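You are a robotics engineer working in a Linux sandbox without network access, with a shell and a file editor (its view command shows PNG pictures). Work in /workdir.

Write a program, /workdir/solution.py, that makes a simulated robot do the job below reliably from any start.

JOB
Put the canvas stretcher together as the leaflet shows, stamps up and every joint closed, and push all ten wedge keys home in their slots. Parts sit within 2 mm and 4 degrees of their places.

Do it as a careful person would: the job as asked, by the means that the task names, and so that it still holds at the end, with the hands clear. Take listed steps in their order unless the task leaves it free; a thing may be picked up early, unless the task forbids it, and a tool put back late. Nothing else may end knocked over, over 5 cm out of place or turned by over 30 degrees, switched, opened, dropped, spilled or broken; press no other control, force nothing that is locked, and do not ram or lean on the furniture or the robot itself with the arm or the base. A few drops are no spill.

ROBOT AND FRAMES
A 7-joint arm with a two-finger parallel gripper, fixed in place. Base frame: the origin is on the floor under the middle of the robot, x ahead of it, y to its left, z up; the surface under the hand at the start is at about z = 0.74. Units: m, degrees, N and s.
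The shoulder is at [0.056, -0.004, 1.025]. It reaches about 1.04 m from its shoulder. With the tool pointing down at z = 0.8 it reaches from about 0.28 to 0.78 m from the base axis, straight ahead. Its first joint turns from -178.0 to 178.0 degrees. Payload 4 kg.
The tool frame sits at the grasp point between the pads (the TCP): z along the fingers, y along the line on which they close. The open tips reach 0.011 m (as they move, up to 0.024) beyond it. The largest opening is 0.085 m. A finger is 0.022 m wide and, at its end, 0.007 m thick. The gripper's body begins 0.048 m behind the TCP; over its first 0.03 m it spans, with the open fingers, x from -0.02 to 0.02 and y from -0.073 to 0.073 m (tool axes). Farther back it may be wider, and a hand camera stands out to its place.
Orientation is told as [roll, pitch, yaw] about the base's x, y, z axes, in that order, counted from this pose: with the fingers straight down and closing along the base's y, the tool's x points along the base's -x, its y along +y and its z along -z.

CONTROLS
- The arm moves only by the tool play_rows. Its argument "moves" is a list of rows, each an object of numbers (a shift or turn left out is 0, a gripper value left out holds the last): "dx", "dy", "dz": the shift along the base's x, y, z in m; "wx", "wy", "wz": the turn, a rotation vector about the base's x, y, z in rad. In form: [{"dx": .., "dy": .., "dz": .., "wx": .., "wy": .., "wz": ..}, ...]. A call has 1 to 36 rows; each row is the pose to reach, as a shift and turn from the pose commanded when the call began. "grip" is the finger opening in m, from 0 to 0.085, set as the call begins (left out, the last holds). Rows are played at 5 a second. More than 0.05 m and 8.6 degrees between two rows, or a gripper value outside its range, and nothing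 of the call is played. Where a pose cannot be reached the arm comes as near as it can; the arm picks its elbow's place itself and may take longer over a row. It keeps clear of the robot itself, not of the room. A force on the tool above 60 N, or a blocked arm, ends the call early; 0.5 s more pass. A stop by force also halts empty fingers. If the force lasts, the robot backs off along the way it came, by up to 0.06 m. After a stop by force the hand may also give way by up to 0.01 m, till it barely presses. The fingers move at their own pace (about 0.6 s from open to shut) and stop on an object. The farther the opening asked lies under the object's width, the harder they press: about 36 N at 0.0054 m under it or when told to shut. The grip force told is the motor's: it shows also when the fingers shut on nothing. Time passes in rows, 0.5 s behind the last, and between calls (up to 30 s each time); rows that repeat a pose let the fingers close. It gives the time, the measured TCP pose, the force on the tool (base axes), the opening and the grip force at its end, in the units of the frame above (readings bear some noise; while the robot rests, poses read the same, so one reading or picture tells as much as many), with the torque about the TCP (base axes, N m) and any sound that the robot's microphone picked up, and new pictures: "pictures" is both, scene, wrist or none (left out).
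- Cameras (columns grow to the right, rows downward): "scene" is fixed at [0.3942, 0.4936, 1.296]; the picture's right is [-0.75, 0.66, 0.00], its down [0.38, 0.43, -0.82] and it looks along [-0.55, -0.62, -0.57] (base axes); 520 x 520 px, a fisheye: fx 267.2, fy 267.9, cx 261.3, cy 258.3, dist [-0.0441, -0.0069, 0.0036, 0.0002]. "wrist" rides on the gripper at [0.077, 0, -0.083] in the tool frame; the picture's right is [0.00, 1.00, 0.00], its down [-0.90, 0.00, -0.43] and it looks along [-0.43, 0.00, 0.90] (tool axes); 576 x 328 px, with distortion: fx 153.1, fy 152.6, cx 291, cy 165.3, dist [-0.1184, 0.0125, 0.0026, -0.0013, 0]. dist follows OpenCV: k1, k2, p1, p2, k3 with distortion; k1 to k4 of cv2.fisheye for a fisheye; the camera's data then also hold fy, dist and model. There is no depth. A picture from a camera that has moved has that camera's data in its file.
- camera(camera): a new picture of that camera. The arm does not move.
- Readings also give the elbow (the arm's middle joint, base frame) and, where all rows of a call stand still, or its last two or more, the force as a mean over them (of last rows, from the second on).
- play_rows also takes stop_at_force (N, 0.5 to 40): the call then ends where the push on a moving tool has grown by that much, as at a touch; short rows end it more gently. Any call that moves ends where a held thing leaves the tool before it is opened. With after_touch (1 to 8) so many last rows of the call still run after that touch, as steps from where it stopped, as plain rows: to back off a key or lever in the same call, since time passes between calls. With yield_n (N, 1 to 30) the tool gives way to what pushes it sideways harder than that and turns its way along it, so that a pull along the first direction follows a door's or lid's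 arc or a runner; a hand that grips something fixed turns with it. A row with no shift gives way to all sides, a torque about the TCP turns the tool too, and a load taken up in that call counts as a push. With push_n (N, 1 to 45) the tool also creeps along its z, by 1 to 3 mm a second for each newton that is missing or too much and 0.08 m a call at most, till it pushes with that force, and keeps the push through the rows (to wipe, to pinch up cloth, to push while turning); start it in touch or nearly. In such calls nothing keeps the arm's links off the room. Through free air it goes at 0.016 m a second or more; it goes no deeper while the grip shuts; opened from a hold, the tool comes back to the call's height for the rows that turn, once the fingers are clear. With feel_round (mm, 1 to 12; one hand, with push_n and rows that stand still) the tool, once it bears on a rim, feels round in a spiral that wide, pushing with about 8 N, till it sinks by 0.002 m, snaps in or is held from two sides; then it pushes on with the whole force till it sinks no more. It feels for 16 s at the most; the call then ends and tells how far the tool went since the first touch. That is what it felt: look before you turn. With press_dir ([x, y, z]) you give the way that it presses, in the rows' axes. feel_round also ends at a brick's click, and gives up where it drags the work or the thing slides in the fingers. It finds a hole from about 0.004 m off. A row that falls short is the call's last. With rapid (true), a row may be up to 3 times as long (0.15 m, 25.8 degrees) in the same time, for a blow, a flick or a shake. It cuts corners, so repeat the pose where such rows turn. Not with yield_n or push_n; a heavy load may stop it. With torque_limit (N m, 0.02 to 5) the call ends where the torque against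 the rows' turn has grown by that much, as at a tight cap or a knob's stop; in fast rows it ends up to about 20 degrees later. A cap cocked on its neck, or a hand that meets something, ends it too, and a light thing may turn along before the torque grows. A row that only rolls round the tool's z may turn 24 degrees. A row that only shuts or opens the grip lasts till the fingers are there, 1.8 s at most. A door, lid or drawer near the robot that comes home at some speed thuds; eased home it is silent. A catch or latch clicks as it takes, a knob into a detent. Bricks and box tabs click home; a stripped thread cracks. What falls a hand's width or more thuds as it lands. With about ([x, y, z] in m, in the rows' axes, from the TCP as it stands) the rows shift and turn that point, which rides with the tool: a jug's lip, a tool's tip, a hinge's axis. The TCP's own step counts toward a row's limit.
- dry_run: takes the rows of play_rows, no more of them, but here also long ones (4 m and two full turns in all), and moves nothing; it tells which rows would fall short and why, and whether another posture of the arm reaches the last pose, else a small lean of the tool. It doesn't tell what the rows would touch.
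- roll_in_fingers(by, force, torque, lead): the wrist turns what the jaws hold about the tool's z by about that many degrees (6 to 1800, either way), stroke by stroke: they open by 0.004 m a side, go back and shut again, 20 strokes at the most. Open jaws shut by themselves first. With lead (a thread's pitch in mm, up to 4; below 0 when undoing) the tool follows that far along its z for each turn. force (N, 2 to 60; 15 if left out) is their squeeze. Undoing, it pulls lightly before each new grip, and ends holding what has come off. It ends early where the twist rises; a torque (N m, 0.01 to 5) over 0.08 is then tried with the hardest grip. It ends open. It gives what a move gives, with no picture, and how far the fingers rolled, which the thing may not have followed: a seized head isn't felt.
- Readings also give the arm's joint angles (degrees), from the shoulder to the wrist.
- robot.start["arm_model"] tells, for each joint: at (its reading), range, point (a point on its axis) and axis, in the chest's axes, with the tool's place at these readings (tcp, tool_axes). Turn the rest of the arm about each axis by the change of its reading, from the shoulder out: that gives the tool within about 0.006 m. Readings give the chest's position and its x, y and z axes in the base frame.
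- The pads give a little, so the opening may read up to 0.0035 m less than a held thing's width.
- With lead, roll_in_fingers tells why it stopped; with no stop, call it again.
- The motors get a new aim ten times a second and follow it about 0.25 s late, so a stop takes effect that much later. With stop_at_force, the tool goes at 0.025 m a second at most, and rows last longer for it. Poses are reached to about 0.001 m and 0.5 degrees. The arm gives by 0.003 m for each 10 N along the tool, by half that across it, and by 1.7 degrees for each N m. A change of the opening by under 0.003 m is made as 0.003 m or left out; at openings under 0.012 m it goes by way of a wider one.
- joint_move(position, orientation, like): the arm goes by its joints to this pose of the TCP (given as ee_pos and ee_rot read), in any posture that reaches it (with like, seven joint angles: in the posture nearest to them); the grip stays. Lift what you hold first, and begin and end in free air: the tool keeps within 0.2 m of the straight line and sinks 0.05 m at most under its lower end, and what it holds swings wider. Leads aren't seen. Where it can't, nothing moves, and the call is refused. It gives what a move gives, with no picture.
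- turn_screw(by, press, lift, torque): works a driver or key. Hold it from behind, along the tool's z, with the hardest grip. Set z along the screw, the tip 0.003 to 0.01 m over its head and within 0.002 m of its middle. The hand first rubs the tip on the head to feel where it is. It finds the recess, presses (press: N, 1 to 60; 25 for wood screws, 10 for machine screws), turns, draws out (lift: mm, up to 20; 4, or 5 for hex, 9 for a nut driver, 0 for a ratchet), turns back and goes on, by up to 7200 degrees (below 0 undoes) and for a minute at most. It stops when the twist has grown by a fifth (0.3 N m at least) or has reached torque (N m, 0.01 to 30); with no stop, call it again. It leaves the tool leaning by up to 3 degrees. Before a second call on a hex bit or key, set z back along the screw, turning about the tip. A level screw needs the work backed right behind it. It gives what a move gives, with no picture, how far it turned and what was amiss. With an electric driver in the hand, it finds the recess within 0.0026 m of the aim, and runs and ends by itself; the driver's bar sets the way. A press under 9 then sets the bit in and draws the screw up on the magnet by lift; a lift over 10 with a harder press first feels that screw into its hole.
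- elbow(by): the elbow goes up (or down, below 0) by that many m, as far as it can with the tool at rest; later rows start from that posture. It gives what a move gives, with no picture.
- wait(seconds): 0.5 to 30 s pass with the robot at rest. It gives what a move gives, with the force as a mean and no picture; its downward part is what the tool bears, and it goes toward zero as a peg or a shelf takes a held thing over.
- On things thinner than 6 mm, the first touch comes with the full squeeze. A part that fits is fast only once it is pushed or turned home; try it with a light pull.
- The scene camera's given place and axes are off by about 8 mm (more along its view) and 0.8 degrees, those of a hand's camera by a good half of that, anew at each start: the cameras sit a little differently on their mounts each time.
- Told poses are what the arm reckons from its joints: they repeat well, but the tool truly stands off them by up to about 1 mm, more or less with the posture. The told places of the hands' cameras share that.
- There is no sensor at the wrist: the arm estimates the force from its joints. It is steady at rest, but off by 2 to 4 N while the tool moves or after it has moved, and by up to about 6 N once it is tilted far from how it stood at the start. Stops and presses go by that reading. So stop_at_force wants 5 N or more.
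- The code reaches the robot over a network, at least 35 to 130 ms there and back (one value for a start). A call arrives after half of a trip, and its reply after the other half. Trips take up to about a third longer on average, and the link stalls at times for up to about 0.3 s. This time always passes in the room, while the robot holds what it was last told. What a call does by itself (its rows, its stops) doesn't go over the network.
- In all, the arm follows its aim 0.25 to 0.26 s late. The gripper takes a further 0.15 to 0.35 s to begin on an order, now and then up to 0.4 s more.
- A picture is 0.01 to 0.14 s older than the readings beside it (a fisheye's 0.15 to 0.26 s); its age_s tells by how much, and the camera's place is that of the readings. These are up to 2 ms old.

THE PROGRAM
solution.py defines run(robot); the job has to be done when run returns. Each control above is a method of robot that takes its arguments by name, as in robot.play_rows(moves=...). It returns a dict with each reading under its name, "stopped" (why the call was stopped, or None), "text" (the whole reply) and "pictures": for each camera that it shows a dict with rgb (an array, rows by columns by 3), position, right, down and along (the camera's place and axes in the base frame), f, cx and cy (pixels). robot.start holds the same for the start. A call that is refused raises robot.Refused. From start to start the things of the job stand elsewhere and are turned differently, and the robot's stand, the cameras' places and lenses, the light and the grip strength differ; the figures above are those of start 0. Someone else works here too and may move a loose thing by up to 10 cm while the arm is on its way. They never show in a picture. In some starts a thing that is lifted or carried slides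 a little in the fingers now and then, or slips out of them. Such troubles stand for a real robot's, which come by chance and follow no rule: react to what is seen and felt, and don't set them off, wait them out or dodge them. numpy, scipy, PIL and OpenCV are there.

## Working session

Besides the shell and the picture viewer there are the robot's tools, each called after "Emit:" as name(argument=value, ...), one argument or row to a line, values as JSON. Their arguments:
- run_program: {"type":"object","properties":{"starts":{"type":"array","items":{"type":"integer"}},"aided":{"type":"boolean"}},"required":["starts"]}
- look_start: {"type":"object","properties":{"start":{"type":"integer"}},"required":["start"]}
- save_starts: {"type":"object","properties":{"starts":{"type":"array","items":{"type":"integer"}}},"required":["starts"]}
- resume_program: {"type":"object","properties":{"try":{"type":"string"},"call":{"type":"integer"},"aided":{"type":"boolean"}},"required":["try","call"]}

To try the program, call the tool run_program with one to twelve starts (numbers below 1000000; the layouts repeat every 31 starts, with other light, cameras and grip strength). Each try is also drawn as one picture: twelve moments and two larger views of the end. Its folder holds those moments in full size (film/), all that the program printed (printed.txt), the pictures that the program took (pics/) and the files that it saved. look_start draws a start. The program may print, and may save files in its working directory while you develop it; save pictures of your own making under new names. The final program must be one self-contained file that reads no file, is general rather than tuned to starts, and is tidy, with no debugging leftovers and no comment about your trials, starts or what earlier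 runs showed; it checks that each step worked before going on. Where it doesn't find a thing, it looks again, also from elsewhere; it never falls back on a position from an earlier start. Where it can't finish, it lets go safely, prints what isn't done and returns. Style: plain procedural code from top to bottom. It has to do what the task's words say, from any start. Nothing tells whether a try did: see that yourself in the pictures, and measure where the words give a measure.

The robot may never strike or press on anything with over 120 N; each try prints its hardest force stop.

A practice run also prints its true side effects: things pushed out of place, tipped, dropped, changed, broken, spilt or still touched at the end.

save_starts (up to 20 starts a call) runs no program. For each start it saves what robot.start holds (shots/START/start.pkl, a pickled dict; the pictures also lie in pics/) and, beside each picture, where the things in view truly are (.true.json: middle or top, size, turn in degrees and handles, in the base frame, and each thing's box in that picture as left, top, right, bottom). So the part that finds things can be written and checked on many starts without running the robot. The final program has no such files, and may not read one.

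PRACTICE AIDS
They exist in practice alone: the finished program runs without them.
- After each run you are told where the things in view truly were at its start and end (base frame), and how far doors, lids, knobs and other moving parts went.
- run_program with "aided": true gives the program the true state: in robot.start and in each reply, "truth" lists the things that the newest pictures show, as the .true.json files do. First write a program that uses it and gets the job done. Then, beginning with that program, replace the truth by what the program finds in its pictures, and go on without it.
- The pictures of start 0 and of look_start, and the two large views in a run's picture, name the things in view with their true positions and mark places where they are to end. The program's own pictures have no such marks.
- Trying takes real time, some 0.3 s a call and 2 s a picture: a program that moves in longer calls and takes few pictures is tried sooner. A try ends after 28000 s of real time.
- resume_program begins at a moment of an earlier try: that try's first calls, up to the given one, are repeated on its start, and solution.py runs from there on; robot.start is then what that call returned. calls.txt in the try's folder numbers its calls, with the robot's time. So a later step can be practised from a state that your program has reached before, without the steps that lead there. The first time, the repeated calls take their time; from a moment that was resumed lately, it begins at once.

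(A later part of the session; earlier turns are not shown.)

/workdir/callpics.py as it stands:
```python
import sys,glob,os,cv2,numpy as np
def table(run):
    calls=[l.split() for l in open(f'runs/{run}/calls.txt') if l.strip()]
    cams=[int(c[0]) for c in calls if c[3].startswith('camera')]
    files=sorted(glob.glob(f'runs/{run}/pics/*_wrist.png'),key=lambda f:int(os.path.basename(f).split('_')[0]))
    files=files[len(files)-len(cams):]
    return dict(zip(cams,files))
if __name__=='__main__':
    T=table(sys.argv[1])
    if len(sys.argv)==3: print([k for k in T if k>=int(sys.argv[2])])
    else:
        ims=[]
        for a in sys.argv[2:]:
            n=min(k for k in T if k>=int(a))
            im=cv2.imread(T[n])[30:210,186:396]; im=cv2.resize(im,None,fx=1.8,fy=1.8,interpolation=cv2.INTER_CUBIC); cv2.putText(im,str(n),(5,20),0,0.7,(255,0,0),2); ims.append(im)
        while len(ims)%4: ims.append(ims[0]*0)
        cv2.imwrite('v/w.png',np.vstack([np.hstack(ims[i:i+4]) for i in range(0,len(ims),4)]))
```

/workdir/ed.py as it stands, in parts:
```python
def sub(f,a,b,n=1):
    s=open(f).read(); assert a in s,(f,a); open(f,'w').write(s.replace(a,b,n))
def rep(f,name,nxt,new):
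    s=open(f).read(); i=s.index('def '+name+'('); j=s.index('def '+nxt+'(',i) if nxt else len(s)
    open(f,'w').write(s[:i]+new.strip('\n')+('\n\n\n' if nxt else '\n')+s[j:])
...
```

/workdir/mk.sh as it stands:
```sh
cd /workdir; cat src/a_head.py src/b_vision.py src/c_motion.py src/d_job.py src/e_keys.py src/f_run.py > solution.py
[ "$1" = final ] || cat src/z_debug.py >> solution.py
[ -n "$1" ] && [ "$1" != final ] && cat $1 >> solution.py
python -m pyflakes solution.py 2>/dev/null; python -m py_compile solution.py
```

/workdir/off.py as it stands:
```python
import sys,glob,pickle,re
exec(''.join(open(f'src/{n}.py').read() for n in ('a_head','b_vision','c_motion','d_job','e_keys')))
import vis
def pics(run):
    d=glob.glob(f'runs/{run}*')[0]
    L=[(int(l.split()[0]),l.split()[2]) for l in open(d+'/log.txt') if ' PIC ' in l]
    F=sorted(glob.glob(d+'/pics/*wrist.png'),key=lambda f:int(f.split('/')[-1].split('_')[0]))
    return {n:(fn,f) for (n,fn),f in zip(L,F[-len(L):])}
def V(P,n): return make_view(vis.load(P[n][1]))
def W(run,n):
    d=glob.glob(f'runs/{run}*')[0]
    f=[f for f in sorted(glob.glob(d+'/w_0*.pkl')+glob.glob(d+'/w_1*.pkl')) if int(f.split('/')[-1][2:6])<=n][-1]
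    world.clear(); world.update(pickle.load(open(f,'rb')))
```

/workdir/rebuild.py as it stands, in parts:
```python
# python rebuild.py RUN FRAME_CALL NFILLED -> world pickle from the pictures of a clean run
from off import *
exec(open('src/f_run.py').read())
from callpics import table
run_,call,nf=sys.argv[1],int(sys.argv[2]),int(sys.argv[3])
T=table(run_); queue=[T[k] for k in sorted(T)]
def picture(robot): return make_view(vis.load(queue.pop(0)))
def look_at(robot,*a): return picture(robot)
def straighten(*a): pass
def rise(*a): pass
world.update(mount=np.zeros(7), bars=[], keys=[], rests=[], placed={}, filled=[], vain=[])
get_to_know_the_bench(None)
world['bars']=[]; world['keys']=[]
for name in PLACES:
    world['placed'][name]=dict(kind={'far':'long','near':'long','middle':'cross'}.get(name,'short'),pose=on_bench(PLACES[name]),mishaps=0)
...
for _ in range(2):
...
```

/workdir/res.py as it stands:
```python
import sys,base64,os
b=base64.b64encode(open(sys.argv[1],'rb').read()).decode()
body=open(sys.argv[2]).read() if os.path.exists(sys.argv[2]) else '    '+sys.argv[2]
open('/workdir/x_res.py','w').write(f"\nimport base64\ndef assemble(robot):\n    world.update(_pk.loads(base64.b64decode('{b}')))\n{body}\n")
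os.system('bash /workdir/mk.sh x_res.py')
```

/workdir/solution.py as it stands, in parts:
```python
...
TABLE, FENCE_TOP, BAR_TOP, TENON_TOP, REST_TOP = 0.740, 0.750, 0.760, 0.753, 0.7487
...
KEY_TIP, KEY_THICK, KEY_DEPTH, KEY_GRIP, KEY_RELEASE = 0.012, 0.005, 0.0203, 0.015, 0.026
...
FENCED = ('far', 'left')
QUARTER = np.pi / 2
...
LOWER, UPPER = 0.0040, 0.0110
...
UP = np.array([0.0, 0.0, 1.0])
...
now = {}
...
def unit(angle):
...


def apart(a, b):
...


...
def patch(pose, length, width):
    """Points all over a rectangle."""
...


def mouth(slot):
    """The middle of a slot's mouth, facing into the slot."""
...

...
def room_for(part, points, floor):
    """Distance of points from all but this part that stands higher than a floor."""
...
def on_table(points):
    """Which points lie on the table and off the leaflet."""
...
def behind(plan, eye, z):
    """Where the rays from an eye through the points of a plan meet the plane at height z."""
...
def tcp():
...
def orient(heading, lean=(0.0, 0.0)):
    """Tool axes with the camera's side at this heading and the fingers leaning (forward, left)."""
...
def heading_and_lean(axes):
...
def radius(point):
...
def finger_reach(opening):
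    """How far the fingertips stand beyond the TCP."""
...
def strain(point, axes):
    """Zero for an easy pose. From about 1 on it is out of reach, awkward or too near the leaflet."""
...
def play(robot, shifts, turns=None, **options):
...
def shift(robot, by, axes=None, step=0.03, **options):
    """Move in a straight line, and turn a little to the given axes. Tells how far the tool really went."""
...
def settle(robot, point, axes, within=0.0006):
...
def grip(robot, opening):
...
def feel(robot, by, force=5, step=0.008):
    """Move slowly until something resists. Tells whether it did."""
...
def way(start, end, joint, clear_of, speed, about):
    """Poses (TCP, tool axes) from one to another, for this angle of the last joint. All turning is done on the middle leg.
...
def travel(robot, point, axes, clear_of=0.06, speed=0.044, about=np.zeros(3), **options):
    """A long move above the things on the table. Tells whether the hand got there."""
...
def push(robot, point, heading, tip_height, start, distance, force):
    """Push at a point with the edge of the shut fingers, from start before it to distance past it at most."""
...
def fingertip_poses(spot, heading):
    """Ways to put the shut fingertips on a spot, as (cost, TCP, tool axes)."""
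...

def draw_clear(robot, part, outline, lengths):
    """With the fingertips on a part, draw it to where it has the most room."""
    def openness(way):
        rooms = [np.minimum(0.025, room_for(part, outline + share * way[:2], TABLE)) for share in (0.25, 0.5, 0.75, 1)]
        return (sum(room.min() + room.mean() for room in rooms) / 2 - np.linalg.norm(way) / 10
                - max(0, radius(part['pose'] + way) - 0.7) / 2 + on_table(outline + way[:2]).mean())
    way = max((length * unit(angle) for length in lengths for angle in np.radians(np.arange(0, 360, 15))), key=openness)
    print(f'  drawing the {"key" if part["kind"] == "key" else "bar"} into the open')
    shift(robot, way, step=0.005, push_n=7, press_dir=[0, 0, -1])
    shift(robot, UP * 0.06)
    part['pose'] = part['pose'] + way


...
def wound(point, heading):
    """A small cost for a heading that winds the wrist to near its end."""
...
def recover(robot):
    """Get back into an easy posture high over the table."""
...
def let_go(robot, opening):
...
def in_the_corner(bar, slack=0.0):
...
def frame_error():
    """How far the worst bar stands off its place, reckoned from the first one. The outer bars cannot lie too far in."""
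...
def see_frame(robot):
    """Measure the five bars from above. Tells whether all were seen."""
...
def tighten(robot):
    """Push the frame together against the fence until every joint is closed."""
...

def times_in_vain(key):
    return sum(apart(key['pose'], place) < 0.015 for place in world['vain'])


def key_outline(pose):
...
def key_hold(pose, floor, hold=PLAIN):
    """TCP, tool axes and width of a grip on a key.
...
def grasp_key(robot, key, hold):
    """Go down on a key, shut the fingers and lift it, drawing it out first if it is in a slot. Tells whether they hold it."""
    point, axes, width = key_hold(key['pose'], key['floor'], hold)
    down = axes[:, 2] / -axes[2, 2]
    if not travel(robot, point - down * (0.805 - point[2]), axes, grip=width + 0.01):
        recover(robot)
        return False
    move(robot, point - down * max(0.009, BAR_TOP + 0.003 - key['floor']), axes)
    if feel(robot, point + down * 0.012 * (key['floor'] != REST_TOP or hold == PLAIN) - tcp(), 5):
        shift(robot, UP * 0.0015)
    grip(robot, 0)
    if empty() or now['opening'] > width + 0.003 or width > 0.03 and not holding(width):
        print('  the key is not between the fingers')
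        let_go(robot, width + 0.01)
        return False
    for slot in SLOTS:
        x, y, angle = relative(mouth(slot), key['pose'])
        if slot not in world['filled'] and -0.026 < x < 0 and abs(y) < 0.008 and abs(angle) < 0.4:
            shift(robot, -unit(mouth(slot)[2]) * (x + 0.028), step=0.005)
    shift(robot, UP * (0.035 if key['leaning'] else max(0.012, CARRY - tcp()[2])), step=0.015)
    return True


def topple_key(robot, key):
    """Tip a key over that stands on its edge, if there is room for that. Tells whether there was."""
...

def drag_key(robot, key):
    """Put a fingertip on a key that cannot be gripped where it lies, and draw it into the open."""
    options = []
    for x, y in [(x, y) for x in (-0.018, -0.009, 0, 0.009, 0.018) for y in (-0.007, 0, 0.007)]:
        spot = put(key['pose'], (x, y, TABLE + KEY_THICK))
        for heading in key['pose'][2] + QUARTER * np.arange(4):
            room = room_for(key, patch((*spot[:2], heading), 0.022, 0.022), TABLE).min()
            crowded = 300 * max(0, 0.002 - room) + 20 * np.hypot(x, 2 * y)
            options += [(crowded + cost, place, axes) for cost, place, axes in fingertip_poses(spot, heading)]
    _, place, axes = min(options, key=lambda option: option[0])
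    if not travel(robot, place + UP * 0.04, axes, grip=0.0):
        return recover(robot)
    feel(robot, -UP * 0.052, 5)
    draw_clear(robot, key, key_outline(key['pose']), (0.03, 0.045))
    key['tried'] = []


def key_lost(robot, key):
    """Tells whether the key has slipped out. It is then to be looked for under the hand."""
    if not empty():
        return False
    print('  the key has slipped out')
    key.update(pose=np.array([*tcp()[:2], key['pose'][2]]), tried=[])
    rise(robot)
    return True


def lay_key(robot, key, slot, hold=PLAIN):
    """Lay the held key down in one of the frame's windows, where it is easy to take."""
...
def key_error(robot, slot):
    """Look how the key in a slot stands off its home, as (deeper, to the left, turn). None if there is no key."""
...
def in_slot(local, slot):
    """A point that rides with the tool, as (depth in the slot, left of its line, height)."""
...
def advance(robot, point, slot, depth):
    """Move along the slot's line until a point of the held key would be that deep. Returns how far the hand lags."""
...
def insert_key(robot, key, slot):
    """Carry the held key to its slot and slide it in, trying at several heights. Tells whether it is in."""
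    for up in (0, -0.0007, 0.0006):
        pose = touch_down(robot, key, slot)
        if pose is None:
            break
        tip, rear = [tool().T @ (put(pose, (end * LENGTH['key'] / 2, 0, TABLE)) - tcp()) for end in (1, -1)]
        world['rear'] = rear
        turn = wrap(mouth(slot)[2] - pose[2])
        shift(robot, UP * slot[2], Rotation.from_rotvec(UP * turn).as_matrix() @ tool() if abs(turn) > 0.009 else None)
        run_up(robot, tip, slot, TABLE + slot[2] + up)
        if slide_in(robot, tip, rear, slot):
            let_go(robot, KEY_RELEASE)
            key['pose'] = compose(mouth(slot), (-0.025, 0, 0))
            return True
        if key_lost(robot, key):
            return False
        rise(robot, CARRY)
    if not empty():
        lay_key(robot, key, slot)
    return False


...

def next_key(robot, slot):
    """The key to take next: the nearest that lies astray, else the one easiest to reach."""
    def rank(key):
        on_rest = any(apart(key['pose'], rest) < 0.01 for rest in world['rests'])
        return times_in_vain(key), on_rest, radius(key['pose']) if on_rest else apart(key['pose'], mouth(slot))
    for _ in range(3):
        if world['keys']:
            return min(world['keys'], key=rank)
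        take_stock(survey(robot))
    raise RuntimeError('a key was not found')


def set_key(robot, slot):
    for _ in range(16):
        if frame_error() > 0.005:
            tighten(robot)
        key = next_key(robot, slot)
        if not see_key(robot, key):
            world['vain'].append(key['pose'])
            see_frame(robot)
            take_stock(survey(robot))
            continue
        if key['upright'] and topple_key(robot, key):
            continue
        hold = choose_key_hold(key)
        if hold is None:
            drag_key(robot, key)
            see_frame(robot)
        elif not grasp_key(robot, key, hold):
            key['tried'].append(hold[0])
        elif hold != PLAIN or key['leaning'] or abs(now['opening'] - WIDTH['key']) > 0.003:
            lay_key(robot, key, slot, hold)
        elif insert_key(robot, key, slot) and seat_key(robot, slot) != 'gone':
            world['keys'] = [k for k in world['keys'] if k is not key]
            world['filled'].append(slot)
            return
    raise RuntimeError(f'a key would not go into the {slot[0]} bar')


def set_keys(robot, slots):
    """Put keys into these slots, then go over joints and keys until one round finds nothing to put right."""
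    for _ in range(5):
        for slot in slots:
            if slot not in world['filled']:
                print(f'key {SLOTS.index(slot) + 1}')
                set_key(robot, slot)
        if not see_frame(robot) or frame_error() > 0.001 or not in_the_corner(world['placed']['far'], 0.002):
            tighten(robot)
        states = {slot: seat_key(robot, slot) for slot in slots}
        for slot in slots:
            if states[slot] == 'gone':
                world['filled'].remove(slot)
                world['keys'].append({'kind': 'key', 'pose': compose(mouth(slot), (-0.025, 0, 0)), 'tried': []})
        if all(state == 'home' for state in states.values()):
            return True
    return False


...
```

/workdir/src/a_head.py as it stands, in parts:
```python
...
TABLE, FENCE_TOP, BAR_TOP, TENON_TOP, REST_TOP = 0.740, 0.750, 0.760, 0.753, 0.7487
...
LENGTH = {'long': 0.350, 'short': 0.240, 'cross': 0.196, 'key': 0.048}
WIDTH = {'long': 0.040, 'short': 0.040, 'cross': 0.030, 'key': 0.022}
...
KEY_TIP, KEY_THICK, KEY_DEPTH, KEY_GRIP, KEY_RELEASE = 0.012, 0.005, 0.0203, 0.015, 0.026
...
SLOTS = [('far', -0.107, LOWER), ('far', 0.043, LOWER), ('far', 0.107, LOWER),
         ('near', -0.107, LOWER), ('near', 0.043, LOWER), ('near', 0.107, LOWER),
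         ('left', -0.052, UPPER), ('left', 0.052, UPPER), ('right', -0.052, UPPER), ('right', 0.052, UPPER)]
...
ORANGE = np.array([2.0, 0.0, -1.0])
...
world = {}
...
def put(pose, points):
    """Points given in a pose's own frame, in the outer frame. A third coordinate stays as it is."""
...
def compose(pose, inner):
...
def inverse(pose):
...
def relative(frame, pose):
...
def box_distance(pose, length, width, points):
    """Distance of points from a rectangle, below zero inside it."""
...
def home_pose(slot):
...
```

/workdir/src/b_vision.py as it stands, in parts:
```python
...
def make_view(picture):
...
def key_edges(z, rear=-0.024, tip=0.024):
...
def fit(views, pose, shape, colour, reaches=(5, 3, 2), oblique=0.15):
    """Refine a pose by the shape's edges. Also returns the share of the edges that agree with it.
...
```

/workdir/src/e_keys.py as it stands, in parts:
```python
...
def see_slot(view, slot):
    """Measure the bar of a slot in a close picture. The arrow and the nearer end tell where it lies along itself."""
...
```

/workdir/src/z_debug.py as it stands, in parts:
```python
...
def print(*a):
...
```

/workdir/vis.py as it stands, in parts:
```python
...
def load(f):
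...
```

```bash
cd /workdir && sed -i "s/^from off import \*/exec(open('off.py').read())/" rebuild.py && (python rebuild.py 040_start29 789 10 & python rebuild.py 040_start1000 815 9; wait) 2>&1 | tail -12
cat > t3.py <<'E'
exec(open('off.py').read())
from callpics import table
def show(run,n,slot):
    T=table(run); view=make_view(vis.load(T[n])); print(run,n,see_slot(view,slot),end=' ')
    home=home_pose(slot)
    for out in (0.0,0.004,0.008,0.012):
        guess = compose(home, (-out, 0, 0))
        shape = key_edges(TABLE + slot[2] + KEY_THICK - 0.0007, tip=out)
        for other in world['filled']:
            if other != slot:
                shape = shape[box_distance(home_pose(other), LENGTH['key'], WIDTH['key'], put(guess, shape[:, :2])) > 0.002]
        pose, share = fit([view], guess, shape, ORANGE, (5, 3, 2), oblique=0.5)
        s2=fit([view], pose, shape[shape[:, 3] < -0.9], ORANGE, (2,), oblique=0.5)[1]
        print((relative(home,pose)*(1000,1000,57.3)).round(1),round(share,2),round(s2,2),end=' | ')
    print()
world.update(pickle.load(open('w_040_start1000.pkl','rb')))
for n in (734,744,780,792): show('040_start1000',n,SLOTS[9])
world.update(pickle.load(open('w_040_start29.pkl','rb')))
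for n,s in ((797,2),(826,8)): show('040_start29',n,SLOTS[s])
E
python t3.py | tr -s ' '
```

```text
True 0.00040294931917250754
True 0.00040306926112734787
[ 0.6329281  -0.20247673 -2.35442551] [ 0.0043  0.0016 -0.0055 -0.0068 -0.0003 -0.0125  0.1116]
True 0.000562373853615461
True 0.0005625457502592135
[ 0.66749185 -0.30771295 -2.35435662] [ 0.0023  0.0061  0.0023 -0.0037 -0.0009  0.      0.1676]
040_start1000 734 True [-8.7 2.1 -6.6] 1.0 1.0 | [-8.6 2.2 -6.1] 1.0 1.0 | [-8.5 2.2 -5.8] 1.0 1.0 | [-8.5 2.1 -5.9] 1.0 1.0 | 
040_start1000 744 True [-6.2 0.7 -4.1] 1.0 1.0 | [-7.6 0.9 -3.9] 1.0 1.0 | [-7.6 0.8 -4.1] 1.0 1.0 | [-7.6 0.8 -3.9] 1.0 1.0 | 
040_start1000 780 True [-4.3 0.6 -4.7] 0.96 0.5 | [-7.2 0.9 -4.5] 1.0 1.0 | [-7.1 0.8 -4.5] 1.0 1.0 | [-7. 0.8 -4.3] 1.0 1.0 | 
040_start1000 792 True [-4.3 0.8 -5.2] 1.0 0.0 | [-5.5 0.9 -4.9] 1.0 0.0 | [-7. 1. -4.8] 1.0 0.0 | [-8.6 1.2 -4.6] 1.0 0.0 | 
040_start29 797 True [-0.8 -0.1 0.2] 0.64 0.0 | [-2.1 -0.3 -0.4] 0.63 0.0 | [-12.4 -0. -2.2] 0.68 0.5 | [-13. 0.1 -1.7] 0.71 0.89 | 
040_start29 826 True [ -9.2 5.6 -12.1] 0.56 0.11 | [-10.1 5.8 -17.6] 0.81 1.0 | [ -9.8 5.5 -17.5] 0.84 1.0 | [-11. 6.1 -18.4] 0.96 1.0 | 
```

```bash
cd /workdir && python - <<'E'
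from callpics import *
T=table('040_start29'); ims=[]
for n in (744,748,754,764):
    im=cv2.imread(T[n])[30:230,120:400]; im=cv2.resize(im,None,fx=1.4,fy=1.4,interpolation=cv2.INTER_CUBIC); cv2.putText(im,str(n),(5,20),0,0.7,(255,0,0),2); ims.append(im)
cv2.imwrite('v/w.png',np.hstack(ims))
E
sed -n 721,737p runs/040_start29/calls.txt | awk '{printf "%s:%s:%s ", $1, $2, substr($4,1,1)} END{print ""}'
```

```text
721:1031.6:c 722:1033.3:p 723:1037.1:p 724:1037.2:c 725:1041.2:p 726:1042.0:p 727:1043.7:p 728:1044.6:p 729:1046.6:p 730:1047.7:p 731:1051.1:p 732:1053.4:p 733:1055.0:p 734:1056.8:p 735:1056.8:c 736:1057.7:p 737:1059.1:p 
```

View /workdir/v/w.png

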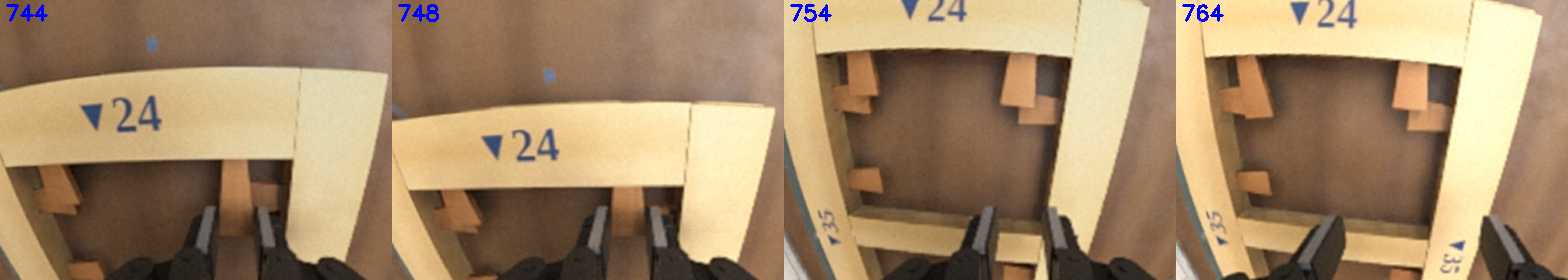

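```bash
cd /workdir && python - <<'E'
from ed import *
rep(m,'draw_clear','picture','''def draw(robot, part, way):
    """Slide a part along under the fingertips."""
    shift(robot, way, step=0.005, push_n=7, press_dir=[0, 0, -1])
    part['pose'] = part['pose'] + way


def draw_clear(robot, part, outline, lengths):
    """With the fingertips on a part, draw it to where it has the most room."""
    def openness(way):
        rooms = [np.minimum(0.025, room_for(part, outline + share * way[:2], TABLE)) for share in (0.25, 0.5, 0.75, 1)]
        return (sum(room.min() + room.mean() for room in rooms) / 2 - np.linalg.norm(way) / 10
                - max(0, radius(part['pose'] + way) - 0.7) / 2 + on_table(outline + way[:2]).mean())
    ways = [length * unit(angle) for length in lengths for angle in np.radians(np.arange(0, 360, 15))]
    print(f'  drawing the {"key" if part["kind"] == "key" else "bar"} into the open')
    draw(robot, part, max(ways, key=openness))
    shift(robot, UP * 0.06)
''')
sub(e,'''def times_in_vain(key):''','''def slot_holding(key):
    """The open slot that a loose key sticks in, if any."""
    for slot in SLOTS:
        x, y, angle = relative(mouth(slot), key['pose'])
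        if slot not in world['filled'] and -0.023 < x < 0.003 and abs(y) < 0.012 and abs(angle) < 0.6:
            return slot
    return None


def way_out(key, slot):
    return -unit(mouth(slot)[2]) * (relative(mouth(slot), key['pose'])[0] + 0.03)


def times_in_vain(key):''')
sub(e,'''    for slot in SLOTS:
        x, y, angle = relative(mouth(slot), key['pose'])
        if slot not in world['filled'] and -0.026 < x < 0 and abs(y) < 0.008 and abs(angle) < 0.4:
            shift(robot, -unit(mouth(slot)[2]) * (x + 0.028), step=0.005)
    shift(robot, UP * (0.035''','''    shift(robot, UP * (0.035''')
sub(e,"shut the fingers and lift it, drawing it out first if it is in a slot. Tells","shut the fingers and lift it. Tells")
rep(e,'drag_key','key_lost','''def drag_key(robot, key, slot=None):
    """Put a fingertip on a key that cannot be gripped where it lies, and draw it out of the slot, if any, and into the open."""
    floor, options = TABLE + (slot[2] if slot else 0), []
    for x, y in [(x, y) for x in (-0.018, -0.009, 0, 0.009, 0.018) for y in (-0.007, 0, 0.007)]:
        spot = put(key['pose'], (x, y, floor + KEY_THICK))
        for heading in key['pose'][2] + QUARTER * np.arange(4):
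            room = room_for(key, patch((*spot[:2], heading), 0.022, 0.022), floor).min()
            crowded = 300 * max(0, 0.002 - room) + 20 * np.hypot(x, 2 * y)
            options += [(crowded + cost, place, axes) for cost, place, axes in fingertip_poses(spot, heading)]
    _, place, axes = min(options, key=lambda option: option[0])
    if not travel(robot, place + UP * 0.04, axes, grip=0.0):
        return recover(robot)
    feel(robot, -UP * 0.052, 5)
    if slot:
        draw(robot, key, way_out(key, slot))
    draw_clear(robot, key, key_outline(key['pose']), (0.03, 0.045))
    key['tried'] = []
''')
sub(e,"        world['rear'] = rear\n","        world['held_aside'] = rear[1]\n")
rep(e,'regrip','next_key','''def grip_in_slot(robot, slot, pose):
    """Take a key of this pose, which may droop in its slot, by the wide end. Returns that end in the tool's axes, or None."""
    end = put(pose, (-LENGTH['key'] / 2, 0))
    point, axes, width = key_hold(compose((*end, mouth(slot)[2]), (LENGTH['key'] / 2, 0, 0)), TABLE + slot[2] - 0.002)
    rear = np.array([KEY_GRIP - LENGTH['key'] / 2, world['held_aside'], finger_reach(width)])
    point -= axes[:, 1] * rear[1]
    if not travel(robot, point + UP * (0.805 - point[2]), axes, grip=KEY_RELEASE):
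        recover(robot)
        return None
    settle(robot, point + UP * (0.012 if abs(relative(mouth(slot), pose)[2]) < 0.08 else 0.022), axes)
    if feel(robot, point - tcp(), 6):
        shift(robot, UP * 0.001)
    if tcp()[2] < point[2] + 0.003:
        grip(robot, 0)
        if abs(now['opening'] - width) < 0.005 and now['grasp_force'] > 10:
            return rear
    let_go(robot, KEY_RELEASE)
    return None


def regrip(robot, slot, error):
    """Bring the wide end of a key onto its slot's line. Push if the fence is behind."""
    rear = grip_in_slot(robot, slot, compose(home_pose(slot), error))
    if rear is not None:
        advance(robot, rear, slot, in_slot(rear, slot)[0])
        if slot[0] in FENCED:
            advance(robot, rear, slot, KEY_DEPTH - LENGTH['key'] + 0.004)
        let_go(robot, KEY_RELEASE)


def pinch(robot, slot, out):
    """Squeeze a key home between its end and the back of the bar. The hand follows, and rises as the closing fingers reach down.

    An upper key droops, so the fingertips slope: high where they pass over the lower key, low on the other side."""
    span = WIDTH['long'] + LENGTH['key'] - KEY_DEPTH
    wide = min(0.085, span + out + 0.008)
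    stages = np.linspace(min(span + out + 0.002, wide - 0.003), span, 2 + int(out / 0.004))
    height, slope = (TABLE + 0.0015, 0.0) if slot[2] == LOWER else (TABLE + 0.0095, 0.2 * np.sign(slot[1]))
    tips = [put(mouth(slot), (WIDTH['long'] - min(opening, span + out) / 2, 0, height)) for opening in stages]
    axes = min((orient(mouth(slot)[2] - side * QUARTER, (side * slope, 0)) for side in (1, -1)),
               key=lambda axes: strain(tips[0] - finger_reach(span) * axes[:, 2], axes) + wound(tips[0], heading_and_lean(axes)[0]))
    points = [tip - finger_reach(opening) * axes[:, 2] for tip, opening in zip(tips, stages)]
    if not travel(robot, points[0] + UP * (0.805 - points[0][2]), axes, grip=wide):
        return recover(robot)
    settle(robot, points[0] + UP * (BAR_TOP + 0.003 - height), axes, 0.001)
    if not feel(robot, points[0] - tcp(), 6):
        for point, opening in zip(points, stages):
            play(robot, np.tile(point - tcp(), (4, 1)), grip=float(opening - 0.0035 * (opening == stages[-1])))
    let_go(robot, span + 0.008)


def key_over(slot):
    """The filled slot whose key lies over that of this one, if any."""
    return next((other for other in world['filled'] if other[2] > slot[2] and apart(mouth(other), mouth(slot)) < 0.05), None)


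def seat_key(robot, slot):
    """See that a key is home and square, and put it right if it is not. Tells 'home', 'righted', 'amiss' or 'gone'."""
    (name, x, level), covered = slot, key_over(slot)
    for attempt in range(6):
        error = key_error(robot, slot)
        if frame_error() > 0.005:
            tighten(robot)
            error = key_error(robot, slot)
        if error is None:
            print('  no key is seen in the slot')
            return 'gone'
        out, turn = -error[0], abs(error[2])
        home, square = out < 0.001 + 0.0001 * attempt, turn < (0.055 if covered else 0.044 + 0.002 * attempt)
        if home and square:
            return 'righted' if attempt else 'home'
        print(f'  a key in the {name} bar is {1000 * out:.1f} mm short of home and {np.degrees(error[2]):.1f} degrees askew')
        if attempt == 5 or covered and home:
            return 'amiss'
        if covered and name in FENCED:
            end = compose(mouth((name, x - 0.009 * np.sign(x))), (KEY_DEPTH - LENGTH['key'] - out, 0, 0))
            push(robot, end, end[2], TABLE + 0.002, 0.006, out + 0.006, 7)
        elif covered:
            pinch(robot, (name, x - 0.013 * np.sign(x), level), out)
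        elif name in FENCED or home or not square and attempt % 2 == 0:
            regrip(robot, slot, error)
        else:
            pinch(robot, slot, out)


def take_out(robot, key, slot):
    """Draw a key out of the slot it sticks in: between the fingers or, where they find no room, under their tips."""
    print('  taking the key out again')
    if grip_in_slot(robot, slot, key['pose']) is None:
        drag_key(robot, key, slot)
    else:
        shift(robot, way_out(key, slot), step=0.005)
        lay_key(robot, key, slot)


def take_back(robot, slot):
    """Count the key of a slot as loose again, and take it out if it is seen there."""
    error = key_error(robot, slot)
    key = {'kind': 'key', 'pose': compose(home_pose(slot), (-0.02, 0, 0) if error is None else error), 'tried': []}
    world['filled'].remove(slot)
    world['keys'].append(key)
    if error is not None:
        take_out(robot, key, slot)


def check_key(robot, slot):
    """Tells whether a key was home. If it cannot be put right, the key over it is taken out, and at last the key itself."""
    state = seat_key(robot, slot)
    if state in ('amiss', 'gone') and key_over(slot):
        take_back(robot, key_over(slot))
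        state = seat_key(robot, slot)
    if state in ('amiss', 'gone'):
        take_back(robot, slot)
    return state == 'home'
''')
sub(e,'''        if key['upright'] and topple_key(robot, key):
            continue
''','''        if slot_holding(key):
            take_out(robot, key, slot_holding(key))
            continue
        if key['upright'] and topple_key(robot, key):
            continue
''')
s=open(e).read(); i=s.index('def set_keys(')
open(e,'w').write(s[:i]+'''def set_keys(robot, slots):
    """Put keys into these slots, then go over joints and keys, the upper ones first, until a round finds nothing to put right."""
    for _ in range(7):
        for slot in slots:
            if slot not in world['filled']:
                print(f'key {SLOTS.index(slot) + 1}')
                set_key(robot, slot)
        if not see_frame(robot) or frame_error() > 0.001 or not in_the_corner(world['placed']['far'], 0.002):
            tighten(robot)
        home = [check_key(robot, slot) for slot in reversed(slots) if len(world['filled']) == len(slots)]
        if all(home) and len(world['filled']) == len(slots):
            return True
    return False
''')
import pickle
for n in ('w_040_start29.pkl','w_040_start1000.pkl'):
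    w=pickle.load(open(n,'rb')); w['held_aside']=0.0; pickle.dump(w,open(n,'wb'))
E
cat ed.py | tail -8; grep -n "world\['rear'\]" src/*.py; python res.py w_040_start1000.pkl "see_frame(robot); print(seat_key(robot,SLOTS[9])); world['filled'].append(SLOTS[9]); print(set_keys(robot,SLOTS))"; grep -c . solution.py
```

```text
def sub(f,a,b,n=1):
    s=open(f).read(); assert a in s,(f,a); open(f,'w').write(s.replace(a,b,n))
def rep(f,name,nxt,new):
    s=open(f).read(); i=s.index('def '+name+'('); j=s.index('def '+nxt+'(',i) if nxt else len(s)
    open(f,'w').write(s[:i]+new.strip('\n')+('\n\n\n' if nxt else '\n')+s[j:])
h,v,m,d,e,r,z=[f'src/{n}.py' for n in ('a_head','b_vision','c_motion','d_job','e_keys','f_run','z_debug')]
1745
```

Emit:
resume_program(
  try="040_start1000",
  call=733,
  aided=true,
)

```text
start 1000: the program ran to its end; ended at 1240 s after 89 calls; force stops 0; side effects: none; picture: runs/041_start1000/film.png
truly, at the start (base frame, m): short stretcher bar middle [0.634, 0.022, 0.75], turned 132.0 degrees; short stretcher bar middle [0.17, -0.476, 0.75], turned -42.0 degrees; crossbar middle [0.854, -0.105, 0.75], turned -114.0 degrees; long stretcher bar middle [0.223, -0.423, 0.75], turned 134.0 degrees; wedge key middle [0.7, 0.189, 0.751], turned 117.0 degrees; wedge key middle [0.028, -0.463, 0.751], turned -48.0 degrees; wedge key middle [0.723, 0.142, 0.751], turned 117.0 degrees; wedge key middle [0.063, -0.501, 0.751], turned -48.0 degrees; wedge key middle [0.747, 0.096, 0.751], turned 117.0 degrees; wedge key middle [0.098, -0.54, 0.751], turned -48.0 degrees; wedge key middle [0.77, 0.049, 0.751], turned 117.0 degrees; wedge key middle [0.133, -0.578, 0.751], turned -48.0 degrees; wedge key middle [0.793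, 0.003, 0.751], turned 117.0 degrees; wedge key middle [0.168, -0.617, 0.751], turned -48.0 degrees; long stretcher bar middle [0.334, -0.253, 0.75], turned 97.0 degrees; key rest middle [0.096, -0.541, 0.744], turned -138.0 degrees
truly, at the end (base frame, m): short stretcher bar middle [0.535, -0.131, 0.75], turned -45.0 degrees; short stretcher bar middle [0.315, -0.349, 0.75], turned 135.0 degrees; crossbar middle [0.425, -0.241, 0.75], turned -45.0 degrees; long stretcher bar middle [0.354, -0.169, 0.75], turned 45.0 degrees; wedge key middle [0.447, -0.111, 0.746], turned 45.0 degrees; wedge key middle [0.554, -0.218, 0.746], turned -135.0 degrees; wedge key middle [0.481, -0.111, 0.753], turned -45.0 degrees; wedge key middle [0.449, -0.325, 0.746], turned -135.0 degrees; wedge key middle [0.555, -0.184, 0.753], turned -45.0 degrees; wedge key middle [0.403, -0.37, 0.746], turned -135.0 degrees; wedge key middle [0.368, -0.369, 0.753], turned 136.0 degrees; wedge key middle [0.295, -0.262, 0.746], turned 45.0 degrees; wedge key middle [0.295, -0.296, 0.753], turned 135.0 degrees; wedge key middle [0.401, -0.157, 0.746], turned 44.0 degrees; long stretcher bar middle [0.496, -0.311, 0.75], turned -135.0 degrees; leaflet middle [0.683, -0.449, 0.873], turned -130.0 degrees
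## [88] done: the frame is closed and all ten keys are home
```

```bash
cd /workdir && python sm.py 041 all; cat > pin.sh <<'E'
awk '$3 ~ /pinch/ && $3 !~ /let_go|travel|settle/' runs/$1/log.txt | sed -E 's/^([0-9]+) [0-9.]+ ([a-z_]+)<[^ ]* d=(\[[^]]*\]) \[[^,]*, [^,]*, ([0-9.]+)\] \[[^]]*\] F(\[[^]]*\]) op([0-9.]+) \[[^]]*\](.*)/\1 z\4 F\5 op\6\7/' | cut -c1-70 | tr '\n' '|'; echo
E
bash pin.sh 041_start1000; python res.py w_040_start29.pkl "print(set_keys(robot,SLOTS))"
```

```text
===== runs/041_start1000
[28] frame: 0.7 | [30] a key in the right bar is 8.2 mm short of home and -4.1 askew | [42] a key in the right bar is 8.9 mm short of home and -4.9 askew | [54] righted | [88] True | [88] done: the frame is closed and all ten keys are home
45 z0.7615 F[-1.2, -0.3, 1.3] op0.0853  |46 z0.7615 F[-1.0, -0.7, 1.4] op0.0792  |47 z0.7632 F[-0.8, 0.2, 0.9] op0.0752  |48 z0.7632 F[-0.8, 0.6, 1.1] op0.0713  |49 z0.7651 F[-1.0, -0.3, -0.6] op0.0677  |
```

Emit:
resume_program(
  try="040_start29",
  call=806,
  aided=true,
)

```text
start 29: the program ran to its end; ended at 1728 s after 481 calls; force stops 0; side effects: none; picture: runs/042_start29/film.png
truly, at the start (base frame, m): short stretcher bar middle [0.456, -0.281, 0.75], turned -118.0 degrees; short stretcher bar middle [0.183, -0.813, 0.75], turned -47.0 degrees; crossbar middle [0.461, -0.107, 0.75], turned -127.0 degrees; long stretcher bar middle [0.311, -0.585, 0.75], turned 130.0 degrees; wedge key middle [0.639, -0.045, 0.751], turned 112.0 degrees; wedge key middle [0.092, -0.532, 0.751], turned -44.0 degrees; wedge key middle [0.658, -0.093, 0.751], turned 112.0 degrees; wedge key middle [0.13, -0.568, 0.751], turned -44.0 degrees; wedge key middle [0.678, -0.141, 0.751], turned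 112.0 degrees; wedge key middle [0.167, -0.604, 0.751], turned -44.0 degrees; wedge key middle [0.697, -0.189, 0.751], turned 112.0 degrees; wedge key middle [0.205, -0.64, 0.751], turned -44.0 degrees; wedge key middle [0.242, -0.676, 0.751], turned -44.0 degrees; long stretcher bar middle [0.53, -0.417, 0.75], turned -135.0 degrees
truly, at the end (base frame, m): short stretcher bar middle [0.351, -0.456, 0.75], turned 135.0 degrees; short stretcher bar middle [0.57, -0.237, 0.75], turned -45.0 degrees; crossbar middle [0.46, -0.346, 0.75], turned 135.0 degrees; long stretcher bar middle [0.389, -0.275, 0.75], turned 45.0 degrees; wedge key middle [0.437, -0.475, 0.746], turned -134.0 degrees; wedge key middle [0.589, -0.324, 0.746], turned -134.0 degrees; wedge key middle [0.331, -0.369, 0.746], turned 45.0 degrees; wedge key middle [0.484, -0.431, 0.746], turned -135.0 degrees; wedge key middle [0.483, -0.217, 0.746], turned 44.0 degrees; wedge key middle [0.437, -0.262, 0.746], turned 45.0 degrees; wedge key middle [0.59, -0.29, 0.753], turned -46.0 degrees; wedge key middle [0.516, -0.217, 0.753], turned -46.0 degrees; wedge key middle [0.331, -0.402, 0.753], turned 135.0 degrees; wedge key middle [0.405, -0.476, 0.753], turned 133.0 degrees; long stretcher bar middle [0.531, -0.417, 0.75], turned -135.0 degrees; key rest middle [0.681, -0.141, 0.744], turned -158.0 degrees
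## [480] done: the frame is closed and all ten keys are home
```

```bash
cd /workdir; python sm.py 042 all | sed 's/a key in the //g; s/ mm short of home and/s/g; s/ askew//g; s/ bar is//g'; bash pin.sh 042_start29 | cut -c1-900; awk '$1>=31 && $1<=42' runs/041_start1000/log.txt | grep -v '^ ' | sed -E 's/ \[[-0-9, ]*\] *$//' | cut -c1-170
```

```text
===== runs/042_start29
[8] right 11.1s -17.7 | [16] right 11.0s -18.2 | [28] right 8.3s -2.3 | [53] near 1.1s 0.2 | [71] far 1.2s 1.0 | [83] far 1.2s -0.4 | [124] frame: 0.7 | [126] right 1.9s 0.5 | [193] far 1.3s 1.8 | [236] far 1.2s 1.5 | [245] far 1.2s 1.4 | [268] right 0.9s -3.0 | [300] far 1.0s 1.4 | [307] far 1.5s 1.3 | [345] frame: 0.7 | [350] right 1.5s -1.2 | [380] far 1.2s 1.2 | [389] far 1.4s 1.9 | [398] far 1.6s 2.0 | [421] right 0.3s -2.9 | [439] left 0.1s -2.6 | [465] far 1.3s 1.3 | [480] False | [480] done: the frame is closed and all ten keys are home
19 z0.761 F[0.0, 2.6, 1.2] op0.0852  |20 z0.7606 F[-1.4, -1.8, 0.3] op0.0816  |21 z0.7615 F[-1.6, 0.3, -1.5] op0.0804  |22 z0.7633 F[-1.3, 2.3, -2.1] op0.08  |23 z0.765 F[-1.4, 2.6, -2.5] op0.0792  |31 z0.7613 F[-0.5, 1.6, -0.5] op0.0844  |32 z0.7617 F[-0.5, 2.0, -0.7] op0.0784  |33 z0.7628 F[-1.2, 1.0, 0.3] op0.0752  |34 z0.7634 F[0.8, 1.2, 0.2] op0.0712  |35 z0.7648 F[1.6, 0.3, 0.4] op0.0676  |57 z0.7557 F[1.2, 1.5, 0.0] op0.076  |58 z0.7567 F[1.5, 2.9, 0.0] op0.0712  |59 z0.7568 F[-0.6, 3.6, 2.5] op0.0672  |129 z0.764 F[-0.9, 2.2, 2.0] op0.078  |130 z0.764 F[-0.9, 2.2, 1.9] op0.072  |131 z0.7645 F[-0.4, 1.3, 0.3] op0.0672  |353 z0.7632 F[0.9, 0.7, 1.2] op0.078  |354 z0.7638 F[0.6, -0.8, 0.8] op0.072  |355 z0.7648 F[1.2, 1.7, -0.2] op0.0672  |
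31 1165.0 travel<grip_in_slot<regrip<seat_key d=[-35.1, -50.1, -6.8] [0.314, -0.2825, 0.8048] [-0.2, 0.2, 45.2] F[-1.0, 0.6, 0.2] op0.0259
32 1165.8 shift<move<settle<grip_in_slot d=[0.5, -0.4, -20.2] [0.3146, -0.2836, 0.7847] [-0.2, 0.2, 45.2] F[-1.4, 0.3, 0.4] op0.0259
33 1166.6 shift<move<settle<grip_in_slot d=[-0.1, 0.7, -0.1] [0.3143, -0.2818, 0.7849] [-0.1, -0.3, 44.7] F[-0.9, -0.4, 0.1] op0.0259
34 1167.5 shift<move<settle<grip_in_slot d=[0.2, -1.1, -0.3] [0.3146, -0.283, 0.7838] [0.4, -0.2, 45.2] F[-1.8, -0.8, 0.8] op0.0259
35 1168.6 shift<feel<grip_in_slot<regrip d=[-0.1, 0.1, -11.2] [0.3142, -0.2834, 0.7731] [0.4, -0.2, 45.2] F[-1.8, -0.3, 1.5] op0.0259
36 1170.4 grip<grip_in_slot<regrip<seat_key d=[0.0, 0.0, 0.0] [0.3143, -0.2837, 0.7733] [0.3, 0.1, 45.1] F[-1.9, -0.5, 1.2] op0.022
37 1171.7 shift<advance<regrip<seat_key d=[-2.7, 2.7, 0.0] [0.3121, -0.2808, 0.7733] [0.3, 0.1, 45.1] F[-1.2, -1.2, 1.1] op0.022
38 1173.5 grip<let_go<regrip<seat_key d=[0.0, 0.0, 0.0] [0.3121, -0.2808, 0.7733] [0.3, 0.1, 45.1] F[-1.4, -1.0, 1.0] op0.0263
39 1174.5 shift<let_go<regrip<seat_key d=[0.1, -0.1, 30.0] [0.3118, -0.2806, 0.8033] [0.3, 0.1, 45.1] F[-1.4, -0.5, -0.9] op0.0263
40 1175.3 shift<rise<let_go<regrip d=[0.0, 0.0, 11.7] [0.3114, -0.2807, 0.8152] [0.3, 0.1, 45.1] F[-1.0, -0.5, -0.9] op0.0263
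41 1176.4 travel<look_at<key_error<seat_key d=[37.3, 48.1, -3.2] [0.3489, -0.2318, 0.8114] [0.0, 0.1, 51.0] F[-1.0, -0.6, -0.3] op0.0263
42 PIC picture<look_at<key_error<seat_key<assemble
```

```bash
cd /workdir && python - <<'E'
exec(open('off.py').read())
world.update(pickle.load(open('runs/042_start29/w_end.pkl','rb')))
slot=SLOTS[2]
for l in open('runs/042_start29/log.txt'):
    p=l.split()
    if l.startswith('   T') and 370<=n<=408:
        ks=re.findall(r'w\[([-0-9., ]+)\](-?\d+)/(\d+)',l)
        out=[]
        for c,y,t in ks:
            c=np.array(eval(c))
            for s in (SLOTS[2],SLOTS[8]):
                if apart(c,home_pose(s))<0.008: out.append(((put(inverse(home_pose(s)),c)[:2]*1000).round(1).tolist(),c[2],y,t))
        print('   T',out)
    elif p[0].isdigit():
        n=int(p[0])
        if 380<=n<=408 and 'push' in p[2] and p[2].startswith('shift<feel'):
            pos=eval(re.search(r'\] (\[[^]]*\]) \[',l)[1]); F=np.array(eval(re.search(r'F(\[[^]]*\])',l)[1]))
            print(n,(put(inverse(mouth(slot)),pos)*1000).round(1),'F',round(F@unit(mouth(slot)[2]),1),F[2],'stopped' in l)
E
```

```text
   T [([-0.7, 0.3], np.float64(0.746), '-134', '2'), ([1.2, 1.2], np.float64(0.753), '135', '2')]
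   T [([-0.7, 0.3], np.float64(0.746), '-134', '2'), ([1.2, 1.2], np.float64(0.753), '135', '2')]
   T [([-0.7, 0.3], np.float64(0.746), '-134', '2'), ([1.2, 1.2], np.float64(0.753), '135', '2')]
   T [([-0.7, 0.3], np.float64(0.746), '-134', '2'), ([1.2, 1.2], np.float64(0.753), '135', '2')]
   T [([-0.7, 0.3], np.float64(0.746), '-134', '2'), ([1.2, 1.2], np.float64(0.753), '135', '2')]
   T [([-0.7, 0.3], np.float64(0.746), '-134', '2'), ([1.2, 1.2], np.float64(0.753), '135', '2')]
   T [([-0.7, 0.3], np.float64(0.746), '-134', '2'), ([1.2, 1.2], np.float64(0.753), '135', '2')]
   T [([-0.7, 0.3], np.float64(0.746), '-134', '2'), ([1.2, 1.2], np.float64(0.753), '135', '2')]
   T [([-0.7, 0.3], np.float64(0.746), '-134', '2'), ([1.2, 1.2], np.float64(0.753), '135', '2')]
   T [([-0.7, 0.3], np.float64(0.746), '-134', '2'), ([1.2, 1.2], np.float64(0.753), '135', '2')]
   T [([-0.7, 0.3], np.float64(0.746), '-134', '2'), ([1.2, 1.2], np.float64(0.753), '135', '2')]
   T [([-0.7, 0.3], np.float64(0.746), '-134', '2'), ([1.2, 1.2], np.float64(0.753), '135', '2')]
   T [([-0.7, 0.3], np.float64(0.746), '-134', '2'), ([1.2, 1.2], np.float64(0.753), '135', '2')]
   T [([-0.7, 0.3], np.float64(0.746), '-134', '2'), ([1.2, 1.2], np.float64(0.753), '135', '2')]
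384 [-46.9   9.1 764.3] F -1.8 0.1 False
   T [([-0.7, 0.3], np.float64(0.746), '-134', '2'), ([1.2, 1.2], np.float64(0.753), '135', '2')]
385 [-44.8   8.9 763.9] F -1.6 1.9 True
   T [([-0.7, 0.3], np.float64(0.746), '-134', '2'), ([0.5, 1.9], np.float64(0.753), '133', '2')]
   T [([-0.7, 0.3], np.float64(0.746), '-134', '2'), ([0.5, 1.9], np.float64(0.753), '133', '2')]
   T [([-0.7, 0.3], np.float64(0.746), '-134', '2'), ([0.5, 1.9], np.float64(0.753), '133', '2')]
   T [([-0.7, 0.3], np.float64(0.746), '-134', '2'), ([0.5, 1.9], np.float64(0.753), '133', '2')]
   T [([-0.7, 0.3], np.float64(0.746), '-134', '2'), ([0.5, 1.9], np.float64(0.753), '133', '2')]
   T [([-0.7, 0.3], np.float64(0.746), '-134', '2'), ([0.5, 1.9], np.float64(0.753), '133', '2')]
   T [([-0.7, 0.3], np.float64(0.746), '-134', '2'), ([0.5, 1.9], np.float64(0.753), '133', '2')]
   T [([-0.7, 0.3], np.float64(0.746), '-134', '2'), ([0.5, 1.9], np.float64(0.753), '133', '2')]
393 [-46.2   8.8 764.4] F -0.4 2.1 False
   T [([-0.7, 0.3], np.float64(0.746), '-134', '2'), ([0.5, 1.9], np.float64(0.753), '133', '2')]
394 [-45.    8.6 764.7] F -1.1 1.5 True
   T [([-0.7, 0.3], np.float64(0.746), '-134', '2'), ([0.5, 1.9], np.float64(0.753), '133', '2')]
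   T [([-0.7, 0.3], np.float64(0.746), '-134', '2'), ([0.5, 1.9], np.float64(0.753), '133', '2')]
   T [([-0.7, 0.3], np.float64(0.746), '-134', '2'), ([0.5, 1.9], np.float64(0.753), '133', '2')]
   T [([-0.7, 0.3], np.float64(0.746), '-134', '2'), ([0.5, 1.9], np.float64(0.753), '133', '2')]
   T [([-0.7, 0.3], np.float64(0.746), '-134', '2'), ([0.5, 1.9], np.float64(0.753), '133', '2')]
   T [([-0.7, 0.3], np.float64(0.746), '-134', '2'), ([0.5, 1.9], np.float64(0.753), '133', '2')]
   T [([-0.7, 0.3], np.float64(0.746), '-134', '2'), ([0.5, 1.9], np.float64(0.753), '133', '2')]
   T [([-0.7, 0.3], np.float64(0.746), '-134', '2'), ([0.5, 1.9], np.float64(0.753), '133', '2')]
402 [-46.6   8.4 764.1] F -1.1 1.3 False
   T [([-0.7, 0.3], np.float64(0.746), '-134', '2'), ([0.5, 1.9], np.float64(0.753), '133', '2')]
403 [-44.9   8.4 764. ] F -0.9 2.1 True
   T [([-0.7, 0.3], np.float64(0.746), '-134', '2'), ([0.5, 1.9], np.float64(0.753), '133', '2')]
   T [([-0.7, 0.3], np.float64(0.746), '-134', '2'), ([0.5, 1.9], np.float64(0.753), '133', '2')]
   T [([-0.7, 0.3], np.float64(0.746), '-134', '2'), ([0.5, 1.9], np.float64(0.753), '133', '2')]
   T [([-0.7, 0.3], np.float64(0.746), '-134', '2'), ([0.5, 1.9], np.float64(0.753), '133', '2')]
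   T [([-0.7, 0.3], np.float64(0.746), '-134', '2'), ([0.5, 1.9], np.float64(0.753), '133', '2')]
   T [([-0.7, 0.3], np.float64(0.746), '-134', '2'), ([0.5, 1.9], np.float64(0.753), '133', '2')]
```

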